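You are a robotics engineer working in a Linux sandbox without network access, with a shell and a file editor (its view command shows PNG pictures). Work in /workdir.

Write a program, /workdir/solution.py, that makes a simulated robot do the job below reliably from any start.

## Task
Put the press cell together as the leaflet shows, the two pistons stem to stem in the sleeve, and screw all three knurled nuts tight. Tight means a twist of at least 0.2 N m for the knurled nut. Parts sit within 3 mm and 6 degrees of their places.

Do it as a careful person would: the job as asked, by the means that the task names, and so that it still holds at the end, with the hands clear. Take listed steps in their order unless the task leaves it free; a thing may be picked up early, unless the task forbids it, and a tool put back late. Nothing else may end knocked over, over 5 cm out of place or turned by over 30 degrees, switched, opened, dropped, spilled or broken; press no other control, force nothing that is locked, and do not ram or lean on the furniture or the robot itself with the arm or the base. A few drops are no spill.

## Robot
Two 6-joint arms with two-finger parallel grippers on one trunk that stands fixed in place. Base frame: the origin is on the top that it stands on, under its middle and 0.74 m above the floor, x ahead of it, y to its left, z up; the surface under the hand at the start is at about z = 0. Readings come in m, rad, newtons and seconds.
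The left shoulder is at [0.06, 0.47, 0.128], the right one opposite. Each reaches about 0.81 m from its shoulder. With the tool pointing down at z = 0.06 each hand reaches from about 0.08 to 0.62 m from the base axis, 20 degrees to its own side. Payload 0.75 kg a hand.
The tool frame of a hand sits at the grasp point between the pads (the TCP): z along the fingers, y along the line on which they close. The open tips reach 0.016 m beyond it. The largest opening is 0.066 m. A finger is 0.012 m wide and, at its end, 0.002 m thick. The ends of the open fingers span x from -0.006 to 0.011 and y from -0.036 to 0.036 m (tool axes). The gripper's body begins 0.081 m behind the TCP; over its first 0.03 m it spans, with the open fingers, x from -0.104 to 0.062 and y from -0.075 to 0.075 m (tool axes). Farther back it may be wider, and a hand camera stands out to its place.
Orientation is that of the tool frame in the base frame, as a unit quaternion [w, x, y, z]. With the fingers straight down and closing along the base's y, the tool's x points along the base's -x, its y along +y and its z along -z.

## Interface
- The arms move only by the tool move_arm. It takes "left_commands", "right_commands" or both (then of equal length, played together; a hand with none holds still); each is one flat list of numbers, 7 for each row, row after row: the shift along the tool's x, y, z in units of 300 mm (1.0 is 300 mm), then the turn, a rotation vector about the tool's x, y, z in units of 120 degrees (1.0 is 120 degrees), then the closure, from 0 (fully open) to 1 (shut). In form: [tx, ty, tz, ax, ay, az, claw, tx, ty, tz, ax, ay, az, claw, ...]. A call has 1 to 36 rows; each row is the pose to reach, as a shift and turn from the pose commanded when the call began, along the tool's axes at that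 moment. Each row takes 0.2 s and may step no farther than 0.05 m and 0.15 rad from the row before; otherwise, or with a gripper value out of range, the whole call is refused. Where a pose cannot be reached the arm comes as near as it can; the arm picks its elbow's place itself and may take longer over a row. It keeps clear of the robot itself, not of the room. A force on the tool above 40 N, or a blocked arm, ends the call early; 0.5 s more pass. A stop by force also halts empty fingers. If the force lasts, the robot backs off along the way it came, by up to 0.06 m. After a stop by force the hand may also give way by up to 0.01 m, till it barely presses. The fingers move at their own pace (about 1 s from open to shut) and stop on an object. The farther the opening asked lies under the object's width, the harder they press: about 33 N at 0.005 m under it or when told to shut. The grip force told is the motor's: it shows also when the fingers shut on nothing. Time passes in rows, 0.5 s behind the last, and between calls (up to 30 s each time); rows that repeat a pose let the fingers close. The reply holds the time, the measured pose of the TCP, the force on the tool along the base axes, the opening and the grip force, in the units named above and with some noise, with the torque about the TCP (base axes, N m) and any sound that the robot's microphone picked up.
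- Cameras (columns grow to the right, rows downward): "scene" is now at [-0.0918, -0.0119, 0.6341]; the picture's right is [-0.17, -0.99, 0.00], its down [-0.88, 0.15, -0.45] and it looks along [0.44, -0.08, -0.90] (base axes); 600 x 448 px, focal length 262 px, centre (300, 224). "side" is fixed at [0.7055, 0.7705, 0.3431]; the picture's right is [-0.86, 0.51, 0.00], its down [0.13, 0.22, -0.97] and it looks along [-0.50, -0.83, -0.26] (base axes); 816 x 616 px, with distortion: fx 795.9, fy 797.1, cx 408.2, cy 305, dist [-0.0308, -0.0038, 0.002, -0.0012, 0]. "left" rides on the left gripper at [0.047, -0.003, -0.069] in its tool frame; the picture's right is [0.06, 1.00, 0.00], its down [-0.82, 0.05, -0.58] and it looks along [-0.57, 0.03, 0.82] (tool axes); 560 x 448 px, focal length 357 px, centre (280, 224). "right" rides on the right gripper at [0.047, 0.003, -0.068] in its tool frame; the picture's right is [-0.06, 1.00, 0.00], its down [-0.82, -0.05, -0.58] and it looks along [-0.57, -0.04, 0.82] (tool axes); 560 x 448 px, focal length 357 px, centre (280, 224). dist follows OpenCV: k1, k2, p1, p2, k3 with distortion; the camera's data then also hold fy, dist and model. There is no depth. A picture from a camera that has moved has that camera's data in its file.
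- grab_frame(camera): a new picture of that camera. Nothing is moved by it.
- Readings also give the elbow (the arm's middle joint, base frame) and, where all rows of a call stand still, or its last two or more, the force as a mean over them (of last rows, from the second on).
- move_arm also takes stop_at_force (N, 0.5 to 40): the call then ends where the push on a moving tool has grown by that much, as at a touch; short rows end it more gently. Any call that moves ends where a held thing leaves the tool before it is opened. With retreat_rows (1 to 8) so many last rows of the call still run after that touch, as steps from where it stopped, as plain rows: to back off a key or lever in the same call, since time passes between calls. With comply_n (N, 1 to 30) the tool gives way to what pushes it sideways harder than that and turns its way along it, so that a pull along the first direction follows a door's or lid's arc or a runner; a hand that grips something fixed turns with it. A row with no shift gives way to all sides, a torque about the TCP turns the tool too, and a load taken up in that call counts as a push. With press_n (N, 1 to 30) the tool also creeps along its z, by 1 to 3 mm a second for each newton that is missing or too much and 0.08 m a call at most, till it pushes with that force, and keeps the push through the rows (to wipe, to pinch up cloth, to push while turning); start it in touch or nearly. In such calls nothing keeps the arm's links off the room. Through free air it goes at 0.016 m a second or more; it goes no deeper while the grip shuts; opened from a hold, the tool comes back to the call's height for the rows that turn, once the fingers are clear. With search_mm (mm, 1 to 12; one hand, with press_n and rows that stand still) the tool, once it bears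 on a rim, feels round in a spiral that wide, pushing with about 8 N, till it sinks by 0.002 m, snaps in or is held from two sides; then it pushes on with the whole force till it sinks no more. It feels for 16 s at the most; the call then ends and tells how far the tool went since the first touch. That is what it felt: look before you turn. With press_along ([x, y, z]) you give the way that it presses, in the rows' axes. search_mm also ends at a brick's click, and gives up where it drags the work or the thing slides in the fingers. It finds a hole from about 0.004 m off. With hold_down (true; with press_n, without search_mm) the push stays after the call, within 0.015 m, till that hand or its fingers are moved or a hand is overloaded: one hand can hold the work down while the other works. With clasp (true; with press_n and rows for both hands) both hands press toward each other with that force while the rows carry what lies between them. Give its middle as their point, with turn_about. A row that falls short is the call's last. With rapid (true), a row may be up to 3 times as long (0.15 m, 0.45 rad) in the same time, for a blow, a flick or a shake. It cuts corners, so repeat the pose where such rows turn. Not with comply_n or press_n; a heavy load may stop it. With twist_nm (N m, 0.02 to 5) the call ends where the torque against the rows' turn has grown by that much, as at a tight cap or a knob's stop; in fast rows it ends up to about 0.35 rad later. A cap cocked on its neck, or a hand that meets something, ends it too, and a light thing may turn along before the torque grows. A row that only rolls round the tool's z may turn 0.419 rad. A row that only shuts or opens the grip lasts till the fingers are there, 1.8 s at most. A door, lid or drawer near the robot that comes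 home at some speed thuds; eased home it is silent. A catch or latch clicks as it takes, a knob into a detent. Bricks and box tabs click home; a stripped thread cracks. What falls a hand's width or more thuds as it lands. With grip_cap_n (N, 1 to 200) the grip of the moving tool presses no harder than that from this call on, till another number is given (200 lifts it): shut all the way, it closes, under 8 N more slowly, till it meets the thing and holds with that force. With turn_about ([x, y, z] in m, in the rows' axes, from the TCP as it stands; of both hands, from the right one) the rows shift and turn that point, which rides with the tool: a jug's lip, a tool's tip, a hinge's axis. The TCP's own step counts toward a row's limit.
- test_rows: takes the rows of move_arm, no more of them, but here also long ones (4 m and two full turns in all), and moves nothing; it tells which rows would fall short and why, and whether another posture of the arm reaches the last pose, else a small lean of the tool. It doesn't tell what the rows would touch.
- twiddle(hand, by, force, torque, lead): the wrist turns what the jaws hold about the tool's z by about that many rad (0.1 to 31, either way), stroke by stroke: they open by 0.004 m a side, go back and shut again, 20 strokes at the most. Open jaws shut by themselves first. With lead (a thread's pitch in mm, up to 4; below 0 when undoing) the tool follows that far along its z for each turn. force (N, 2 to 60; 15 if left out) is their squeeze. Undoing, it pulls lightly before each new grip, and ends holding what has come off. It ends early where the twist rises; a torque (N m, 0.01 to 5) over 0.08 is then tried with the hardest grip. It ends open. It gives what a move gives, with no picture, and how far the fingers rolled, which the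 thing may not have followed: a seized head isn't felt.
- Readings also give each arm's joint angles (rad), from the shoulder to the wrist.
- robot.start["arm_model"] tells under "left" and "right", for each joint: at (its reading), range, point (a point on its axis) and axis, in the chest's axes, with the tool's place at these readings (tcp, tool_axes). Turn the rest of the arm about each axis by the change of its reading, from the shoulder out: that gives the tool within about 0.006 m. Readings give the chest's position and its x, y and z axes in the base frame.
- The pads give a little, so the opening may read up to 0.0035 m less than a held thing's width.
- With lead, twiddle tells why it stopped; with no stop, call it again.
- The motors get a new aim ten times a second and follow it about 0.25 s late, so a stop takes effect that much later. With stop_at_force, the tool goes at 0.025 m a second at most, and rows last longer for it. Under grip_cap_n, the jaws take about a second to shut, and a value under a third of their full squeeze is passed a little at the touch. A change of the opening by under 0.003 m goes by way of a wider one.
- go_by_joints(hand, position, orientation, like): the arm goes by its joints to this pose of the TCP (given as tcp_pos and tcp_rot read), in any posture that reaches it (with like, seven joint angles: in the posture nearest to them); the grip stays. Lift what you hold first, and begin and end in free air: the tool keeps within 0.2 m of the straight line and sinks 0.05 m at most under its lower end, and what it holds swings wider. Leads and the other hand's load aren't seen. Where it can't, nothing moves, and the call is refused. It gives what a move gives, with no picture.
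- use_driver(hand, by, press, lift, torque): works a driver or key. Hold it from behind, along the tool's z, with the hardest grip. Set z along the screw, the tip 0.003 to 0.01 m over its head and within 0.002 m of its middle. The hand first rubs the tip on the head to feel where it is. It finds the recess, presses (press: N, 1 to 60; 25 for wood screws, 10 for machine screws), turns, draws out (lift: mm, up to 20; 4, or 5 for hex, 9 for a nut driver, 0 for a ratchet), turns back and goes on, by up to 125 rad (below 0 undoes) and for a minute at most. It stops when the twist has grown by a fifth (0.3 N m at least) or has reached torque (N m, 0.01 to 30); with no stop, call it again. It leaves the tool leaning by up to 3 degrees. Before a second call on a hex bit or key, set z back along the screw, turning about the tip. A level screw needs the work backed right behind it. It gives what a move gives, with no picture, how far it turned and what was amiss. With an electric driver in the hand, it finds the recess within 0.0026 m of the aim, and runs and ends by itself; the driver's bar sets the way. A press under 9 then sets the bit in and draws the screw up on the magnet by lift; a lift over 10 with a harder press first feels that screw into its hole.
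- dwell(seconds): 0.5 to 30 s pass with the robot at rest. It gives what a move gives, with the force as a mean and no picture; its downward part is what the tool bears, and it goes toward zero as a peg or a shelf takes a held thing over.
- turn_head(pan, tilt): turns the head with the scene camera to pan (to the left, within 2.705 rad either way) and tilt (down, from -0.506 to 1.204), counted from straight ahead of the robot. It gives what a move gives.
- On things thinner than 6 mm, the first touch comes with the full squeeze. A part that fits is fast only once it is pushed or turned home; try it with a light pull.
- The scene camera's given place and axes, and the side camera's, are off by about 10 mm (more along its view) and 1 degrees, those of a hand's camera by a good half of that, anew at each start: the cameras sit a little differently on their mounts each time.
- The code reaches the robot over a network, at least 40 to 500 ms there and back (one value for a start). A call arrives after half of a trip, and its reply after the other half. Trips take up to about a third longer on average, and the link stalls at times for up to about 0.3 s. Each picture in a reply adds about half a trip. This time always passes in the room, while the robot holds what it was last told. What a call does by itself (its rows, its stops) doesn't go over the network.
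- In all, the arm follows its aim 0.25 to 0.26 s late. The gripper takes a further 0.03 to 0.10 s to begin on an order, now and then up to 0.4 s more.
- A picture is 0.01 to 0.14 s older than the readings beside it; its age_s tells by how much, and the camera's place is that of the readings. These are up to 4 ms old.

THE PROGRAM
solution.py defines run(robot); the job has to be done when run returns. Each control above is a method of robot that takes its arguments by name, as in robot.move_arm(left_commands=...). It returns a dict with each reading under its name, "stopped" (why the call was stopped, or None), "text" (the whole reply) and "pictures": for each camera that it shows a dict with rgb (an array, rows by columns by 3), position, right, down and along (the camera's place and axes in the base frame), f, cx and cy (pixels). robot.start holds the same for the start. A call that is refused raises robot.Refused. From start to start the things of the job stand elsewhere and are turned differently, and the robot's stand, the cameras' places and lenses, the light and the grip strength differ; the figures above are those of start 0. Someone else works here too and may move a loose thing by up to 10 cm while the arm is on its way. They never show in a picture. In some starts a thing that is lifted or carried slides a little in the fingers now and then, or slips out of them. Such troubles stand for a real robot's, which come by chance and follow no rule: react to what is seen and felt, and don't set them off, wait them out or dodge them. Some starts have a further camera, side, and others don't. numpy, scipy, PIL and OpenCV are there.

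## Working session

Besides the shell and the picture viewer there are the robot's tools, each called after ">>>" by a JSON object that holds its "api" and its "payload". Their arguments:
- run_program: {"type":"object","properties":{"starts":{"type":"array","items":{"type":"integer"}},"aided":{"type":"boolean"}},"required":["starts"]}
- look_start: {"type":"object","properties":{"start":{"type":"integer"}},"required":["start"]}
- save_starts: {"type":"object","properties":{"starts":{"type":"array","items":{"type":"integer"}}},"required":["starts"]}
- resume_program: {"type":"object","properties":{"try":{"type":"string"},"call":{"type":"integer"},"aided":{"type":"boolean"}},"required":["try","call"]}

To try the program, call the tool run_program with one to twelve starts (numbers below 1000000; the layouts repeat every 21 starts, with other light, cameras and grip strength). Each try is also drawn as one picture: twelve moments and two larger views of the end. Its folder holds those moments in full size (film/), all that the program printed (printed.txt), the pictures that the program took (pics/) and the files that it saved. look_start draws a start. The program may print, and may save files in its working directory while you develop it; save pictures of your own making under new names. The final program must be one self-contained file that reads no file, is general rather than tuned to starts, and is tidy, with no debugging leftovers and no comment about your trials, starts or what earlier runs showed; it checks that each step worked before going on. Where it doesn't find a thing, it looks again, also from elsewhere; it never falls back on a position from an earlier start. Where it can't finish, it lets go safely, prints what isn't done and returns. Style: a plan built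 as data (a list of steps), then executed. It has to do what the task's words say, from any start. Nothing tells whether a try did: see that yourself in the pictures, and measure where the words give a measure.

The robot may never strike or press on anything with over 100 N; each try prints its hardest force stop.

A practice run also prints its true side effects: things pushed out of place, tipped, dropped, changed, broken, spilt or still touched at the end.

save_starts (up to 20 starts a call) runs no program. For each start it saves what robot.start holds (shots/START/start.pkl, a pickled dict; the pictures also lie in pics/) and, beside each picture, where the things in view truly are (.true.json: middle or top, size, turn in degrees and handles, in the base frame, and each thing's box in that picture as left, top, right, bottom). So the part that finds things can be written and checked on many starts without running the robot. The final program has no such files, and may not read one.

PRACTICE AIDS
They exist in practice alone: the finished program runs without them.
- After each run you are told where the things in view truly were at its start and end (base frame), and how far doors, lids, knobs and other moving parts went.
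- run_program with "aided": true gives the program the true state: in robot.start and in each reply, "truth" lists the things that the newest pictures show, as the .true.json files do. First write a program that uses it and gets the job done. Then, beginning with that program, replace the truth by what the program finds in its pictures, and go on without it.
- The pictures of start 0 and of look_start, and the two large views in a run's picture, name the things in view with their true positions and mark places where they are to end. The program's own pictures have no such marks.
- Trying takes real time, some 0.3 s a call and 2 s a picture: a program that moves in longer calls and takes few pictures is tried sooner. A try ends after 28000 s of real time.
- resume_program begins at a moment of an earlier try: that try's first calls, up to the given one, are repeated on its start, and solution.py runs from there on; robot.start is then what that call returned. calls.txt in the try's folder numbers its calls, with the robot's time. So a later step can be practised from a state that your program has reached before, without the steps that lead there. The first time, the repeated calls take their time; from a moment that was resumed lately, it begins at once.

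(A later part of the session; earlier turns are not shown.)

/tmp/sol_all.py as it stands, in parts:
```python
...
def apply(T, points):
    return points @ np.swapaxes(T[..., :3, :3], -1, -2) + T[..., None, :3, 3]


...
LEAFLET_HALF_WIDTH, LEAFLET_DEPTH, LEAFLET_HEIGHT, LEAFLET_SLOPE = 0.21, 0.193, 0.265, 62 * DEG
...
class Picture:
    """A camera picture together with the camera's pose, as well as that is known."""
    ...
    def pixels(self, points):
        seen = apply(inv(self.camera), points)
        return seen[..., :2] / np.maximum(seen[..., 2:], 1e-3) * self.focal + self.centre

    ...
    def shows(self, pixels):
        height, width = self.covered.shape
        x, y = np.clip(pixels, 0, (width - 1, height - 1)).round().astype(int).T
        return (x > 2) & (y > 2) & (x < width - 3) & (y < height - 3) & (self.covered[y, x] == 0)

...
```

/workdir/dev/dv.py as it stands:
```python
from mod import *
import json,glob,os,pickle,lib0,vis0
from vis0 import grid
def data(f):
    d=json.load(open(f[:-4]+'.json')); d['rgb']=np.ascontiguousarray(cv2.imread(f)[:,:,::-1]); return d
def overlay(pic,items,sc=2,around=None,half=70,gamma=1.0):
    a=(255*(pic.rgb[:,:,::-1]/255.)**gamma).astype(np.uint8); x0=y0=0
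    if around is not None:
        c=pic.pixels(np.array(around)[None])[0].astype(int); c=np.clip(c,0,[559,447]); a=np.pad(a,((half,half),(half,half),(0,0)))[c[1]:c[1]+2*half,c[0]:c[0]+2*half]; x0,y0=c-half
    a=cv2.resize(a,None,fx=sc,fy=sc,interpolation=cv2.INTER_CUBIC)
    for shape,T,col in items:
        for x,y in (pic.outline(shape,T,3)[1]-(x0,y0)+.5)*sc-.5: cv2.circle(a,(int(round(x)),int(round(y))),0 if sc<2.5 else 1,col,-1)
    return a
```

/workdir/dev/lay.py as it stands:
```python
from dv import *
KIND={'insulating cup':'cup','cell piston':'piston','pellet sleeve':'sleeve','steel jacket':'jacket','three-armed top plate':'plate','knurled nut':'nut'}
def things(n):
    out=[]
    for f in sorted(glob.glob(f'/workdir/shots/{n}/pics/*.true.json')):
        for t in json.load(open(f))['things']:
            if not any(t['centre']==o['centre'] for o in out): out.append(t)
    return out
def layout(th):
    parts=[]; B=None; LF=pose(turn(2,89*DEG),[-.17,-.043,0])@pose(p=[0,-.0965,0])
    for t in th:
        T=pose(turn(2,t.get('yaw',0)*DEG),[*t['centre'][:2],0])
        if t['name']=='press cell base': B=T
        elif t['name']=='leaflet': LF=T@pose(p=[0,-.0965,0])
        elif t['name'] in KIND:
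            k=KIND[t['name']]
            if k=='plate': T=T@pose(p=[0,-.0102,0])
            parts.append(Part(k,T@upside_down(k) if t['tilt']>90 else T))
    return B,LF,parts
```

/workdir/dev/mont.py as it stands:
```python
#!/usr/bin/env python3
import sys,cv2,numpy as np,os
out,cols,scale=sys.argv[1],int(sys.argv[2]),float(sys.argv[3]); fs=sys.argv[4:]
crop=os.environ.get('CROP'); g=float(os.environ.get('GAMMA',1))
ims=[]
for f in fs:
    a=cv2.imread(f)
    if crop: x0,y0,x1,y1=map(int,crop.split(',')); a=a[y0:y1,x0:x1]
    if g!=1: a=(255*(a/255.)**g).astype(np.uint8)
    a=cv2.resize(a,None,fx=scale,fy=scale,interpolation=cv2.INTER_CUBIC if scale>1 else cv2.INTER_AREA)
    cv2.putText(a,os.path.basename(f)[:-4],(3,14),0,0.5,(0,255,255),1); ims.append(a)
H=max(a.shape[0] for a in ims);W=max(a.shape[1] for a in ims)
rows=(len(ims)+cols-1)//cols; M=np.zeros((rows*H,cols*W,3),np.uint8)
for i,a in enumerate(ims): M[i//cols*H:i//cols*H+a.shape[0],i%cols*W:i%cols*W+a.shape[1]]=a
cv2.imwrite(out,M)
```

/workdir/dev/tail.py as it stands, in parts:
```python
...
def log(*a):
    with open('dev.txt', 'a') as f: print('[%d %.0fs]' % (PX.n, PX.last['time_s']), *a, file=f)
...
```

>>> {"api": "run_program", "payload": {"starts": [0,1,2,3,4,5,6,7,8,9,10,11], "aided": true}}

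```text
start 0: the program ran to its end; ended at 16 s after 12 calls; force stops 0; side effects: none; picture: runs/024_start0/film.png
truly, at the start (base frame, m): press cell base middle [0.256, -0.127, 0.062], turned 60.0 degrees; insulating cup middle [0.11, 0.005, 0.006], turned 88.0 degrees; cell piston middle [0.042, -0.23, 0.018], turned 99.0 degrees; pellet sleeve middle [-0.005, -0.292, 0.02], turned -13.0 degrees; steel jacket middle [0.304, -0.26, 0.015], turned -162.0 degrees; cell piston middle [0.385, 0.025, 0.018], turned 40.0 degrees; insulating cup middle [0.284, 0.0, 0.006], turned 117.0 degrees; three-armed top plate middle [0.147, 0.224, 0.006], turned -88.0 degrees; knurled nut middle [0.325, 0.15, 0.009], turned 78.0 degrees; knurled nut middle [0.04, 0.075, 0.009], turned 115.0 degrees; knurled nut middle [0.22, 0.363, 0.009], turned -88.0 degrees
truly, at the end (base frame, m): press cell base middle [0.256, -0.127, 0.062], turned 60.0 degrees; insulating cup middle [0.11, 0.005, 0.006], turned 88.0 degrees; cell piston middle [0.042, -0.23, 0.018], turned 99.0 degrees; pellet sleeve middle [-0.005, -0.292, 0.02], turned -13.0 degrees; steel jacket middle [0.304, -0.26, 0.015], turned -162.0 degrees; cell piston middle [0.385, 0.025, 0.018], turned 40.0 degrees; insulating cup middle [0.284, 0.0, 0.006], turned 117.0 degrees; three-armed top plate middle [0.147, 0.224, 0.006], turned -88.0 degrees; knurled nut middle [0.325, 0.15, 0.009], turned 78.0 degrees; knurled nut middle [0.04, 0.075, 0.009], turned 115.0 degrees; knurled nut middle [0.22, 0.363, 0.009], turned -88.0 degrees

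start 1: the program ran to its end; ended at 13 s after 12 calls; force stops 0; side effects: none; picture: runs/024_start1/film.png
truly, at the start (base frame, m): press cell base middle [0.066, -0.228, 0.062], turned 172.0 degrees; insulating cup middle [-0.043, -0.096, 0.006], turned 26.0 degrees; cell piston middle [0.196, -0.031, 0.018], turned 10.0 degrees; pellet sleeve middle [0.058, 0.131, 0.02], turned -142.0 degrees; steel jacket middle [0.181, 0.119, 0.015], turned -87.0 degrees; cell piston middle [0.134, -0.133, 0.018], turned -109.0 degrees; insulating cup middle [0.297, -0.062, 0.006], turned -81.0 degrees; three-armed top plate middle [0.38, -0.138, 0.006], turned -154.0 degrees; knurled nut middle [0.486, -0.059, 0.009], turned 136.0 degrees; knurled nut middle [0.215, -0.163, 0.009], turned 165.0 degrees; knurled nut middle [0.364, -0.361, 0.009], turned 13.0 degrees; leaflet middle [0.384, 0.194, 0.133], turned -39.0 degrees
truly, at the end (base frame, m): press cell base middle [0.066, -0.228, 0.062], turned 172.0 degrees; insulating cup middle [-0.043, -0.096, 0.006], turned 26.0 degrees; cell piston middle [0.196, -0.031, 0.018], turned 10.0 degrees; pellet sleeve middle [0.058, 0.131, 0.02], turned -142.0 degrees; steel jacket middle [0.181, 0.119, 0.015], turned -87.0 degrees; cell piston middle [0.134, -0.133, 0.018], turned -109.0 degrees; insulating cup middle [0.297, -0.062, 0.006], turned -81.0 degrees; three-armed top plate middle [0.38, -0.138, 0.006], turned -154.0 degrees; knurled nut middle [0.486, -0.059, 0.009], turned 136.0 degrees; knurled nut middle [0.215, -0.163, 0.009], turned 165.0 degrees; knurled nut middle [0.364, -0.361, 0.009], turned 13.0 degrees; leaflet middle [0.384, 0.194, 0.133], turned -39.0 degrees

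start 2: the program ran to its end; ended at 19 s after 12 calls; force stops 0; side effects: none; picture: runs/024_start2/film.png
truly, at the start (base frame, m): press cell base middle [0.162, -0.064, 0.062], turned 117.0 degrees; insulating cup middle [0.402, 0.13, 0.006], turned 133.0 degrees; cell piston middle [0.34, 0.305, 0.018], turned 127.0 degrees; pellet sleeve middle [0.451, 0.027, 0.02], turned 15.0 degrees; steel jacket middle [0.219, 0.166, 0.015], turned -112.0 degrees; cell piston middle [0.391, -0.413, 0.018], turned 152.0 degrees; insulating cup middle [0.237, -0.251, 0.006], turned -127.0 degrees; three-armed top plate middle [0.35, -0.544, 0.006], turned 176.0 degrees; knurled nut middle [0.343, -0.149, 0.009], turned 118.0 degrees; knurled nut middle [0.199, -0.412, 0.009], turned 124.0 degrees; knurled nut middle [0.41, -0.309, 0.009], turned 46.0 degrees; leaflet middle [0.606, -0.158, 0.133], turned -86.0 degrees
truly, at the end (base frame, m): press cell base middle [0.162, -0.064, 0.062], turned 117.0 degrees; insulating cup middle [0.402, 0.13, 0.006], turned 133.0 degrees; cell piston middle [0.34, 0.305, 0.018], turned 127.0 degrees; pellet sleeve middle [0.451, 0.027, 0.02], turned 15.0 degrees; steel jacket middle [0.219, 0.166, 0.015], turned -112.0 degrees; cell piston middle [0.391, -0.413, 0.018], turned 152.0 degrees; insulating cup middle [0.237, -0.251, 0.006], turned -127.0 degrees; three-armed top plate middle [0.35, -0.544, 0.006], turned 176.0 degrees; knurled nut middle [0.343, -0.149, 0.009], turned 118.0 degrees; knurled nut middle [0.199, -0.412, 0.009], turned 124.0 degrees; knurled nut middle [0.41, -0.309, 0.009], turned 46.0 degrees

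start 3: the program ran to its end; ended at 19 s after 12 calls; force stops 0; side effects: none; picture: runs/024_start3/film.png
truly, at the start (base frame, m): press cell base middle [0.269, -0.036, 0.062], turned -57.0 degrees; insulating cup middle [0.231, 0.08, 0.006], turned 35.0 degrees; cell piston middle [0.074, -0.061, 0.018], turned 171.0 degrees; pellet sleeve middle [0.132, 0.107, 0.02], turned -4.0 degrees; steel jacket middle [0.112, 0.269, 0.015], turned -6.0 degrees; cell piston middle [0.436, -0.277, 0.018], turned -89.0 degrees; insulating cup middle [0.346, -0.136, 0.006], turned -53.0 degrees; three-armed top plate middle [0.18, -0.255, 0.006], turned -47.0 degrees; knurled nut middle [0.284, -0.342, 0.009], turned 114.0 degrees; knurled nut middle [0.464, -0.089, 0.009], turned -31.0 degrees; knurled nut middle [0.251, -0.178, 0.009], turned -164.0 degrees; leaflet middle [0.503, 0.101, 0.133], turned -48.0 degrees
truly, at the end (base frame, m): press cell base middle [0.269, -0.036, 0.062], turned -57.0 degrees; insulating cup middle [0.231, 0.08, 0.006], turned 35.0 degrees; cell piston middle [0.074, -0.061, 0.018], turned 171.0 degrees; pellet sleeve middle [0.132, 0.107, 0.02], turned -4.0 degrees; steel jacket middle [0.112, 0.269, 0.015], turned -6.0 degrees; cell piston middle [0.436, -0.277, 0.018], turned -89.0 degrees; insulating cup middle [0.346, -0.136, 0.006], turned -53.0 degrees; three-armed top plate middle [0.18, -0.255, 0.006], turned -47.0 degrees; knurled nut middle [0.284, -0.342, 0.009], turned 114.0 degrees; knurled nut middle [0.464, -0.089, 0.009], turned -31.0 degrees; knurled nut middle [0.251, -0.178, 0.009], turned -164.0 degrees

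start 4: the program ran to its end; ended at 15 s after 12 calls; force stops 0; side effects: none; picture: runs/024_start4/film.png
truly, at the start (base frame, m): press cell base middle [0.331, -0.095, 0.062], turned -22.0 degrees; insulating cup middle [0.165, -0.075, 0.006], turned 17.0 degrees; cell piston middle [0.118, -0.004, 0.018], turned -44.0 degrees; pellet sleeve middle [0.055, -0.184, 0.02], turned -7.0 degrees; steel jacket middle [0.204, 0.036, 0.015], turned -115.0 degrees; cell piston middle [0.583, -0.452, 0.018], turned -118.0 degrees; insulating cup middle [0.368, -0.297, 0.006], turned -45.0 degrees; three-armed top plate middle [0.243, -0.365, 0.006], turned -97.0 degrees; knurled nut middle [0.344, -0.235, 0.009], turned 57.0 degrees; knurled nut middle [0.435, -0.456, 0.009], turned -22.0 degrees; knurled nut middle [0.422, -0.32, 0.009], turned 84.0 degrees; leaflet middle [0.496, 0.072, 0.133], turned -50.0 degrees
truly, at the end (base frame, m): press cell base middle [0.331, -0.095, 0.062], turned -22.0 degrees; insulating cup middle [0.165, -0.075, 0.006], turned 17.0 degrees; cell piston middle [0.118, -0.004, 0.018], turned -44.0 degrees; pellet sleeve middle [0.055, -0.184, 0.02], turned -7.0 degrees; steel jacket middle [0.204, 0.036, 0.015], turned -115.0 degrees; cell piston middle [0.583, -0.452, 0.018], turned -118.0 degrees; insulating cup middle [0.368, -0.297, 0.006], turned -45.0 degrees; three-armed top plate middle [0.243, -0.365, 0.006], turned -97.0 degrees; knurled nut middle [0.344, -0.235, 0.009], turned 57.0 degrees; knurled nut middle [0.435, -0.456, 0.009], turned -22.0 degrees; knurled nut middle [0.422, -0.32, 0.009], turned 84.0 degrees

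start 5: the program ran to its end; ended at 18 s after 12 calls; force stops 0; side effects: none; picture: runs/024_start5/film.png
truly, at the start (base frame, m): press cell base middle [0.078, -0.113, 0.062], turned -110.0 degrees; insulating cup middle [0.202, -0.184, 0.006], turned 34.0 degrees; cell piston middle [0.212, -0.08, 0.018], turned -91.0 degrees; pellet sleeve middle [0.112, 0.1, 0.02], turned 145.0 degrees; steel jacket middle [0.245, 0.23, 0.015], turned 25.0 degrees; cell piston middle [0.56, -0.339, 0.018], turned -46.0 degrees; insulating cup middle [0.334, -0.25, 0.006], turned -44.0 degrees; three-armed top plate middle [0.407, -0.184, 0.006], turned 55.0 degrees; knurled nut middle [0.274, -0.425, 0.009], turned -114.0 degrees; knurled nut middle [0.447, -0.349, 0.009], turned 21.0 degrees; knurled nut middle [0.354, -0.436, 0.009], turned -129.0 degrees; leaflet middle [0.481, 0.05, 0.133], turned -55.0 degrees
truly, at the end (base frame, m): press cell base middle [0.078, -0.113, 0.062], turned -110.0 degrees; insulating cup middle [0.202, -0.184, 0.006], turned 34.0 degrees; cell piston middle [0.212, -0.08, 0.018], turned -91.0 degrees; pellet sleeve middle [0.112, 0.1, 0.02], turned 145.0 degrees; steel jacket middle [0.245, 0.23, 0.015], turned 25.0 degrees; cell piston middle [0.56, -0.339, 0.018], turned -46.0 degrees; insulating cup middle [0.334, -0.25, 0.006], turned -44.0 degrees; three-armed top plate middle [0.407, -0.184, 0.006], turned 55.0 degrees; knurled nut middle [0.274, -0.425, 0.009], turned -114.0 degrees; knurled nut middle [0.447, -0.349, 0.009], turned 21.0 degrees; knurled nut middle [0.354, -0.436, 0.009], turned -129.0 degrees

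start 6: the program ran to its end; ended at 18 s after 12 calls; force stops 0; side effects: none; picture: runs/024_start6/film.png
truly, at the start (base frame, m): press cell base middle [0.237, -0.376, 0.062], turned 100.0 degrees; insulating cup middle [0.268, 0.123, 0.006], turned 23.0 degrees; cell piston middle [0.169, -0.075, 0.018], turned -55.0 degrees; pellet sleeve middle [0.16, -0.235, 0.02], turned 78.0 degrees; steel jacket middle [0.186, -0.01, 0.015], turned -157.0 degrees; cell piston middle [0.278, -0.1, 0.018], turned -31.0 degrees; insulating cup middle [0.405, -0.195, 0.006], turned -30.0 degrees; three-armed top plate middle [0.573, -0.342, 0.006], turned 22.0 degrees; knurled nut middle [0.377, -0.103, 0.009], turned 137.0 degrees; knurled nut middle [0.402, -0.42, 0.009], turned -125.0 degrees; knurled nut middle [0.361, -0.477, 0.009], turned -1.0 degrees; leaflet middle [0.546, 0.032, 0.133], turned -38.0 degrees
truly, at the end (base frame, m): press cell base middle [0.237, -0.376, 0.062], turned 100.0 degrees; insulating cup middle [0.268, 0.123, 0.006], turned 23.0 degrees; cell piston middle [0.169, -0.075, 0.018], turned -55.0 degrees; pellet sleeve middle [0.16, -0.235, 0.02], turned 78.0 degrees; steel jacket middle [0.186, -0.01, 0.015], turned -157.0 degrees; cell piston middle [0.278, -0.1, 0.018], turned -31.0 degrees; insulating cup middle [0.405, -0.195, 0.006], turned -30.0 degrees; three-armed top plate middle [0.573, -0.342, 0.006], turned 22.0 degrees; knurled nut middle [0.377, -0.103, 0.009], turned 137.0 degrees; knurled nut middle [0.402, -0.42, 0.009], turned -125.0 degrees; knurled nut middle [0.361, -0.477, 0.009], turned -1.0 degrees

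start 7: the program ran to its end; ended at 14 s after 12 calls; force stops 0; side effects: none; picture: runs/024_start7/film.png
truly, at the start (base frame, m): press cell base middle [0.27, -0.044, 0.062], turned -77.0 degrees; insulating cup middle [0.171, 0.199, 0.006], turned 61.0 degrees; cell piston middle [0.115, -0.131, 0.018], turned -36.0 degrees; pellet sleeve middle [0.103, -0.03, 0.02], turned 162.0 degrees; steel jacket middle [0.124, 0.038, 0.015], turned -70.0 degrees; cell piston middle [0.437, -0.132, 0.018], turned -154.0 degrees; insulating cup middle [0.202, -0.153, 0.006], turned -49.0 degrees; three-armed top plate middle [0.189, -0.297, 0.006], turned 160.0 degrees; knurled nut middle [0.366, -0.174, 0.009], turned 55.0 degrees; knurled nut middle [0.358, -0.296, 0.009], turned -95.0 degrees; knurled nut middle [0.478, -0.327, 0.009], turned -163.0 degrees; leaflet middle [0.463, 0.057, 0.133], turned -41.0 degrees
truly, at the end (base frame, m): press cell base middle [0.27, -0.044, 0.062], turned -77.0 degrees; insulating cup middle [0.171, 0.199, 0.006], turned 61.0 degrees; cell piston middle [0.115, -0.131, 0.018], turned -36.0 degrees; pellet sleeve middle [0.103, -0.03, 0.02], turned 162.0 degrees; steel jacket middle [0.124, 0.038, 0.015], turned -70.0 degrees; cell piston middle [0.437, -0.132, 0.018], turned -154.0 degrees; insulating cup middle [0.202, -0.153, 0.006], turned -49.0 degrees; three-armed top plate middle [0.189, -0.297, 0.006], turned 160.0 degrees; knurled nut middle [0.366, -0.174, 0.009], turned 55.0 degrees; knurled nut middle [0.358, -0.296, 0.009], turned -95.0 degrees; knurled nut middle [0.478, -0.327, 0.009], turned -163.0 degrees

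start 8: the program ran to its end; ended at 19 s after 12 calls; force stops 0; side effects: none; picture: runs/024_start8/film.png
truly, at the start (base frame, m): press cell base middle [0.46, 0.25, 0.062], turned -76.0 degrees; insulating cup middle [0.489, -0.03, 0.006], turned -103.0 degrees; cell piston middle [0.223, 0.181, 0.018], turned -35.0 degrees; pellet sleeve middle [0.24, 0.014, 0.02], turned 117.0 degrees; steel jacket middle [0.179, -0.076, 0.015], turned 87.0 degrees; cell piston middle [0.516, -0.243, 0.018], turned -6.0 degrees; insulating cup middle [0.374, -0.243, 0.006], turned -55.0 degrees; three-armed top plate middle [0.499, -0.543, 0.006], turned -150.0 degrees; knurled nut middle [0.253, -0.241, 0.009], turned 99.0 degrees; knurled nut middle [0.507, -0.296, 0.009], turned 66.0 degrees; knurled nut middle [0.11, -0.27, 0.009], turned 105.0 degrees; leaflet middle [0.724, -0.104, 0.133], turned -89.0 degrees
truly, at the end (base frame, m): press cell base middle [0.46, 0.25, 0.062], turned -76.0 degrees; insulating cup middle [0.489, -0.03, 0.006], turned -103.0 degrees; cell piston middle [0.223, 0.181, 0.018], turned -35.0 degrees; pellet sleeve middle [0.24, 0.014, 0.02], turned 117.0 degrees; steel jacket middle [0.179, -0.076, 0.015], turned 87.0 degrees; cell piston middle [0.516, -0.243, 0.018], turned -6.0 degrees; insulating cup middle [0.374, -0.243, 0.006], turned -55.0 degrees; three-armed top plate middle [0.499, -0.543, 0.006], turned -150.0 degrees; knurled nut middle [0.253, -0.241, 0.009], turned 99.0 degrees; knurled nut middle [0.507, -0.296, 0.009], turned 66.0 degrees; knurled nut middle [0.11, -0.27, 0.009], turned 105.0 degrees

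start 9: the program ran to its end; ended at 17 s after 12 calls; force stops 0; side effects: none; picture: runs/024_start9/film.png
truly, at the start (base frame, m): press cell base middle [0.137, -0.114, 0.062], turned 50.0 degrees; insulating cup middle [-0.022, 0.228, 0.006], turned -16.0 degrees; cell piston middle [0.284, -0.034, 0.018], turned -154.0 degrees; pellet sleeve middle [0.097, 0.269, 0.02], turned 131.0 degrees; steel jacket middle [0.147, 0.028, 0.015], turned -62.0 degrees; cell piston middle [0.49, -0.213, 0.018], turned -130.0 degrees; insulating cup middle [0.201, -0.219, 0.006], turned -73.0 degrees; three-armed top plate middle [0.375, -0.35, 0.006], turned -125.0 degrees; knurled nut middle [0.419, -0.174, 0.009], turned 90.0 degrees; knurled nut middle [0.303, -0.157, 0.009], turned 108.0 degrees; knurled nut middle [0.47, -0.151, 0.009], turned 8.0 degrees; leaflet middle [0.44, 0.123, 0.133], turned -42.0 degrees
truly, at the end (base frame, m): press cell base middle [0.137, -0.114, 0.062], turned 50.0 degrees; insulating cup middle [-0.022, 0.228, 0.006], turned -16.0 degrees; cell piston middle [0.284, -0.034, 0.018], turned -154.0 degrees; pellet sleeve middle [0.097, 0.269, 0.02], turned 131.0 degrees; steel jacket middle [0.147, 0.028, 0.015], turned -62.0 degrees; cell piston middle [0.49, -0.213, 0.018], turned -130.0 degrees; insulating cup middle [0.201, -0.219, 0.006], turned -73.0 degrees; three-armed top plate middle [0.375, -0.35, 0.006], turned -125.0 degrees; knurled nut middle [0.419, -0.174, 0.009], turned 90.0 degrees; knurled nut middle [0.303, -0.157, 0.009], turned 108.0 degrees; knurled nut middle [0.47, -0.151, 0.009], turned 8.0 degrees; leaflet middle [0.44, 0.123, 0.133], turned -42.0 degrees

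start 10: the program ran to its end; ended at 16 s after 12 calls; force stops 0; side effects: none; picture: runs/024_start10/film.png
truly, at the start (base frame, m): press cell base middle [0.175, -0.191, 0.062], turned -49.0 degrees; insulating cup middle [0.219, -0.064, 0.006], turned -45.0 degrees; cell piston middle [0.102, 0.004, 0.018], turned 101.0 degrees; pellet sleeve middle [0.308, 0.021, 0.02], turned -127.0 degrees; steel jacket middle [0.004, 0.111, 0.015], turned -154.0 degrees; cell piston middle [0.161, 0.06, 0.018], turned 42.0 degrees; insulating cup middle [0.35, -0.223, 0.006], turned -55.0 degrees; three-armed top plate middle [0.27, -0.357, 0.006], turned 81.0 degrees; knurled nut middle [0.595, -0.107, 0.009], turned 49.0 degrees; knurled nut middle [0.421, -0.09, 0.009], turned -34.0 degrees; knurled nut middle [0.379, -0.148, 0.009], turned -177.0 degrees; leaflet middle [0.41, 0.172, 0.133], turned -43.0 degrees
truly, at the end (base frame, m): press cell base middle [0.175, -0.191, 0.062], turned -49.0 degrees; insulating cup middle [0.219, -0.064, 0.006], turned -45.0 degrees; cell piston middle [0.102, 0.004, 0.018], turned 101.0 degrees; pellet sleeve middle [0.308, 0.021, 0.02], turned -127.0 degrees; steel jacket middle [0.004, 0.111, 0.015], turned -154.0 degrees; cell piston middle [0.161, 0.06, 0.018], turned 42.0 degrees; insulating cup middle [0.35, -0.223, 0.006], turned -55.0 degrees; three-armed top plate middle [0.27, -0.357, 0.006], turned 81.0 degrees; knurled nut middle [0.595, -0.107, 0.009], turned 49.0 degrees; knurled nut middle [0.421, -0.09, 0.009], turned -34.0 degrees; knurled nut middle [0.379, -0.148, 0.009], turned -177.0 degrees; leaflet middle [0.41, 0.172, 0.133], turned -43.0 degrees

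start 11: the program ran to its end; ended at 16 s after 12 calls; force stops 0; side effects: none; picture: runs/024_start11/film.png
truly, at the start (base frame, m): press cell base middle [0.262, 0.129, 0.062], turned 174.0 degrees; insulating cup middle [0.199, -0.077, 0.006], turned -11.0 degrees; cell piston middle [0.147, -0.328, 0.018], turned -145.0 degrees; pellet sleeve middle [0.09, -0.042, 0.02], turned 55.0 degrees; steel jacket middle [0.031, -0.226, 0.015], turned 63.0 degrees; cell piston middle [0.0, 0.25, 0.018], turned -81.0 degrees; insulating cup middle [0.155, 0.19, 0.006], turned 93.0 degrees; three-armed top plate middle [-0.056, 0.167, 0.006], turned -179.0 degrees; knurled nut middle [0.089, 0.193, 0.009], turned 144.0 degrees; knurled nut middle [0.09, 0.092, 0.009], turned 50.0 degrees; knurled nut middle [0.174, 0.26, 0.009], turned -77.0 degrees
truly, at the end (base frame, m): press cell base middle [0.262, 0.129, 0.062], turned 174.0 degrees; insulating cup middle [0.199, -0.077, 0.006], turned -11.0 degrees; cell piston middle [0.147, -0.328, 0.018], turned -145.0 degrees; pellet sleeve middle [0.09, -0.042, 0.02], turned 55.0 degrees; steel jacket middle [0.031, -0.226, 0.015], turned 63.0 degrees; cell piston middle [0.0, 0.25, 0.018], turned -81.0 degrees; insulating cup middle [0.155, 0.19, 0.006], turned 93.0 degrees; three-armed top plate middle [-0.056, 0.167, 0.006], turned -179.0 degrees; knurled nut middle [0.089, 0.193, 0.009], turned 144.0 degrees; knurled nut middle [0.09, 0.092, 0.009], turned 50.0 degrees; knurled nut middle [0.174, 0.26, 0.009], turned -77.0 degrees
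```

```bash
cd /workdir; ls runs | tail -12; cat runs/024*/dev.txt | tr '\n' ' '
```

```text
024_start0
024_start1
024_start10
024_start11
024_start2
024_start3
024_start4
024_start5
024_start6
024_start7
024_start8
024_start9
[11 14s] grip 25.7 [12 16s] grip 22.9 [11 12s] grip 23.3 [12 13s] grip 24.5 [11 14s] grip 25.5 [12 16s] grip 22.7 [11 14s] grip 15.9 [12 16s] grip 16.8 [11 17s] grip 18.6 [12 19s] grip 18.2 [11 17s] grip 21.1 [12 19s] grip 20.7 [11 14s] grip 25.9 [12 15s] grip 25.7 [11 16s] grip 22.8 [12 18s] grip 24.5 [11 16s] grip 17.8 [12 18s] grip 17.3 [11 12s] grip 23.1 [12 14s] grip 23.9 [11 17s] grip 25.4 [12 18s] grip 23.1 [11 15s] grip 19.9 [12 17s] grip 22.4 
```

```bash
cd /workdir/dev && cat > sd.py <<'EOF'
from lay import *
import re
def scenes(shots=True):
    out=[]
    for d in sorted(glob.glob('/workdir/runs/024_*')+glob.glob('/workdir/runs/012_start1[29]'),key=lambda d:int(d.split('start')[1])):
        n=int(d.split('start')[1]); L=[json.loads(l) for l in open(d+'/log.jsonl')]; th=list([l for l in L if l['call']=='grab_frame' and l['kw']['camera']=='scene'][0]['truth'])
        th+=[t for t in things(n) if t['name']=='leaflet']
        out.append(('r%d'%n,sorted(glob.glob(d+'/pics/*_scene.png'))[1],layout(th)))
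    if shots:
        for n in range(12,40): out.append(('s%d'%n,f'/workdir/shots/{n}/pics/000_scene.png',layout(things(n))))
    return out
EOF
cat > t34.py <<'EOF'
from sd import *
for name,f,(B,LF,parts) in scenes():
    p=Picture(data(f)); g=np.stack(np.meshgrid(np.arange(.08,.3,.01),np.arange(-.3,.3,.01),[0]),-1).reshape(-1,3)
    def col(g):
        px=p.pixels(g); px=px[p.shows(px)].astype(int); return p.tone[px[:,1],px[:,0]]
    t=np.median(col(g),0); r=np.log(col(g)/t); w=r[:,0]-r[:,2]; gr=r[:,1]-(r[:,0]+r[:,2])/2
    u,v=np.meshgrid(np.linspace(-.19,.19,30),np.linspace(.03,.27,20)); c=col(apply(LF,np.c_[u.ravel(),v.ravel()*np.cos(LEAFLET_SLOPE),v.ravel()*np.sin(LEAFLET_SLOPE)]))
    s='%s table %s warm %s green %s bright %s'%(name,t.round(0),np.percentile(w,[10,90]).round(2),np.percentile(gr,[10,90]).round(2),np.percentile(r.mean(1),[10,90]).round(2))
    if len(c)>30: r=np.log(c/t); s+=' | leaflet %d warm %s bright %s'%(len(c),np.percentile(r[:,0]-r[:,2],[25,50,75]).round(2),np.percentile(r.mean(1),[50,75]).round(2))
    print(s)
EOF
timeout 200 python3 t34.py
```

```text
r0 table [164. 166. 162.] warm [-0.01  0.02] green [-0.01  0.01] bright [-0.08  0.03] | leaflet 600 warm [0.05 0.08 0.08] bright [0.11 0.13]
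r1 table [191. 194. 193.] warm [-0.01  0.08] green [-0.01  0.  ] bright [-0.08  0.15] | leaflet 600 warm [0.09 0.09 0.09] bright [0.16 0.18]
r2 table [181. 186. 184.] warm [-0.01  0.02] green [-0.01  0.  ] bright [-0.04  0.04] | leaflet 430 warm [0.09 0.1  0.1 ] bright [0.19 0.2 ]
r3 table [208. 213. 213.] warm [-0.01  0.02] green [-0.01  0.  ] bright [-0.07  0.05] | leaflet 600 warm [0.04 0.05 0.06] bright [0.19 0.2 ]
r4 table [194. 196. 192.] warm [-0.01  0.01] green [-0.01  0.01] bright [-0.08  0.05] | leaflet 600 warm [0.05 0.06 0.07] bright [0.19 0.2 ]
r5 table [200. 204. 203.] warm [-0.01  0.01] green [-0.01  0.01] bright [-0.09  0.06] | leaflet 600 warm [0.08 0.08 0.09] bright [0.18 0.19]
r6 table [188. 191. 185.] warm [-0.01  0.01] green [-0.01  0.  ] bright [-0.09  0.05] | leaflet 507 warm [0.08 0.09 0.09] bright [0.19 0.2 ]
r7 table [193. 193. 188.] warm [-0.01  0.03] green [-0.01  0.  ] bright [-0.09  0.07] | leaflet 595 warm [0.09 0.09 0.1 ] bright [0.2  0.22]
r8 table [169. 175. 175.] warm [-0.01  0.01] green [-0.  0.] bright [-0.03  0.03] | leaflet 480 warm [0.1 0.1 0.1] bright [0.19 0.21]
r9 table [193. 193. 188.] warm [-0.01  0.02] green [-0.01  0.01] bright [-0.09  0.12] | leaflet 600 warm [0.08 0.08 0.09] bright [0.19 0.2 ]
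r10 table [196. 198. 193.] warm [-0.01  0.03] green [-0.01  0.  ] bright [-0.07  0.18] | leaflet 600 warm [0.07 0.08 0.08] bright [0.19 0.2 ]
r11 table [192. 194. 191.] warm [-0.01  0.03] green [-0.    0.01] bright [-0.05  0.04] | leaflet 600 warm [-0.02  0.01  0.09] bright [-0.06  0.1 ]
r12 table [187. 193. 192.] warm [-0.01  0.01] green [-0.01  0.  ] bright [-0.04  0.04] | leaflet 540 warm [0.07 0.07 0.09] bright [0.18 0.2 ]
r19 table [192. 192. 189.] warm [-0.01  0.05] green [-0.01  0.01] bright [-0.1   0.05] | leaflet 593 warm [0.08 0.09 0.09] bright [0.18 0.19]
s12 table [187. 193. 192.] warm [-0.01  0.01] green [-0.    0.01] bright [-0.14  0.04] | leaflet 600 warm [0.07 0.08 0.09] bright [0.14 0.19]
s13 table [200. 202. 194.] warm [-0.01  0.02] green [-0.01  0.  ] bright [-0.07  0.05] | leaflet 600 warm [-0.03  0.    0.01] bright [-0.    0.03]
s14 table [186. 191. 192.] warm [-0.01  0.01] green [-0.  0.] bright [-0.08  0.02] | leaflet 600 warm [0.08 0.08 0.09] bright [0.11 0.17]
s15 table [196. 196. 193.] warm [-0.01  0.01] green [-0.01  0.01] bright [-0.04  0.04] | leaflet 456 warm [-0.    0.08  0.09] bright [-0.02  0.15]
s16 table [194. 191. 185.] warm [-0.01  0.04] green [-0.01  0.01] bright [-0.11  0.1 ] | leaflet 600 warm [0.08 0.09 0.09] bright [0.04 0.16]
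s17 table [202. 206. 202.] warm [-0.01  0.01] green [-0.01  0.  ] bright [-0.07  0.05] | leaflet 500 warm [0.   0.07 0.07] bright [0.09 0.13]
s18 table [181. 180. 174.] warm [-0.01  0.03] green [-0.01  0.  ] bright [-0.12  0.1 ] | leaflet 600 warm [0.05 0.08 0.09] bright [-0.24  0.08]
s19 table [186. 187. 184.] warm [-0.01  0.05] green [-0.01  0.  ] bright [-0.08  0.08] | leaflet 600 warm [0.08 0.09 0.09] bright [0.09 0.18]
s20 table [196. 194. 188.] warm [-0.01  0.03] green [-0.  0.] bright [-0.04  0.04] | leaflet 600 warm [0.07 0.08 0.08] bright [0.19 0.21]
s21 table [204. 205. 205.] warm [-0.01  0.01] green [-0.  0.] bright [-0.1   0.03] | leaflet 600 warm [0.01 0.08 0.08] bright [0.14 0.18]
s22 table [210. 209. 201.] warm [-0.01  0.05] green [-0.01  0.  ] bright [-0.06  0.13] | leaflet 600 warm [0.04 0.05 0.07] bright [0.16 0.17]
s23 table [187. 193. 191.] warm [-0.01  0.02] green [-0.01  0.01] bright [-0.08  0.03] | leaflet 600 warm [0.08 0.09 0.09] bright [0.16 0.21]
s24 table [194. 196. 192.] warm [-0.01  0.04] green [-0.01  0.01] bright [-0.1   0.07] | leaflet 600 warm [0.06 0.08 0.09] bright [0.01 0.15]
s25 table [184. 181. 174.] warm [-0.01  0.01] green [-0.01  0.  ] bright [-0.08  0.05] | leaflet 546 warm [-0.02  0.    0.01] bright [0.02 0.05]
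s26 table [183. 184. 176.] warm [-0.02  0.02] green [-0.01  0.01] bright [-0.08  0.04] | leaflet 421 warm [-0.03 -0.    0.01] bright [-0.01  0.01]
s27 table [209. 214. 209.] warm [-0.01  0.01] green [-0.  0.] bright [-0.08  0.04] | leaflet 63 warm [0.   0.01 0.01] bright [0.04 0.05]
s28 table [187. 191. 190.] warm [-0.01  0.03] green [-0.01  0.01] bright [-0.08  0.06] | leaflet 353 warm [-0.    0.    0.01] bright [0.03 0.05]
s29 table [204. 203. 198.] warm [-0.01  0.01] green [-0.  0.] bright [-0.06  0.03] | leaflet 423 warm [-0.15 -0.12 -0.06] bright [-0.12 -0.09]
s30 table [209. 213. 211.] warm [-0.01  0.02] green [-0.01  0.  ] bright [-0.07  0.13] | leaflet 600 warm [0.05 0.05 0.07] bright [0.18 0.19]
s31 table [187. 181. 174.] warm [-0.01  0.05] green [-0.01  0.  ] bright [-0.08  0.11] | leaflet 600 warm [0.08 0.09 0.1 ] bright [0.06 0.13]
s32 table [215. 212. 205.] warm [-0.01  0.02] green [-0.  0.] bright [-0.09  0.08] | leaflet 600 warm [-0.    0.01  0.05] bright [0.01 0.15]
s33 table [180. 185. 185.] warm [-0.01  0.01] green [-0.  0.] bright [-0.05  0.04] | leaflet 600 warm [0.09 0.1  0.1 ] bright [0.2  0.22]
s34 table [204. 206. 201.] warm [-0.01  0.03] green [-0.01  0.  ] bright [-0.08  0.05] | leaflet 595 warm [-0.01  0.    0.01] bright [0.02 0.04]
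s35 table [187. 193. 191.] warm [-0.01  0.01] green [-0.01  0.  ] bright [-0.12  0.03] | leaflet 600 warm [0.06 0.08 0.09] bright [0.01 0.18]
s36 table [203. 201. 196.] warm [-0.01  0.01] green [-0.    0.01] bright [-0.04  0.03] | leaflet 600 warm [-0.01  0.08  0.08] bright [0.03 0.16]
s37 table [196. 200. 197.] warm [-0.01  0.04] green [-0.01  0.  ] bright [-0.09  0.08] | leaflet 600 warm [0.07 0.08 0.09] bright [-0.    0.14]
s38 table [167. 171. 170.] warm [-0.01  0.02] green [-0.01  0.  ] bright [-0.05  0.06] | leaflet 569 warm [-0.    0.09  0.09] bright [0.12 0.19]
s39 table [188. 188. 182.] warm [-0.01  0.08] green [-0.01  0.  ] bright [-0.08  0.17] | leaflet 600 warm [0.08 0.08 0.09] bright [0.2  0.21]
```

```bash
cd /workdir && python3 dev/mont.py v/a.png 3 0.9 shots/13/pics/000_scene.png shots/34/pics/000_scene.png shots/25/pics/000_scene.png $(ls runs/024_start0/pics/*scene.png | sed -n 2p) $(ls runs/024_start3/pics/*scene.png | sed -n 2p) $(ls runs/024_start2/pics/*scene.png | sed -n 2p)
```

```text
(no output)
```

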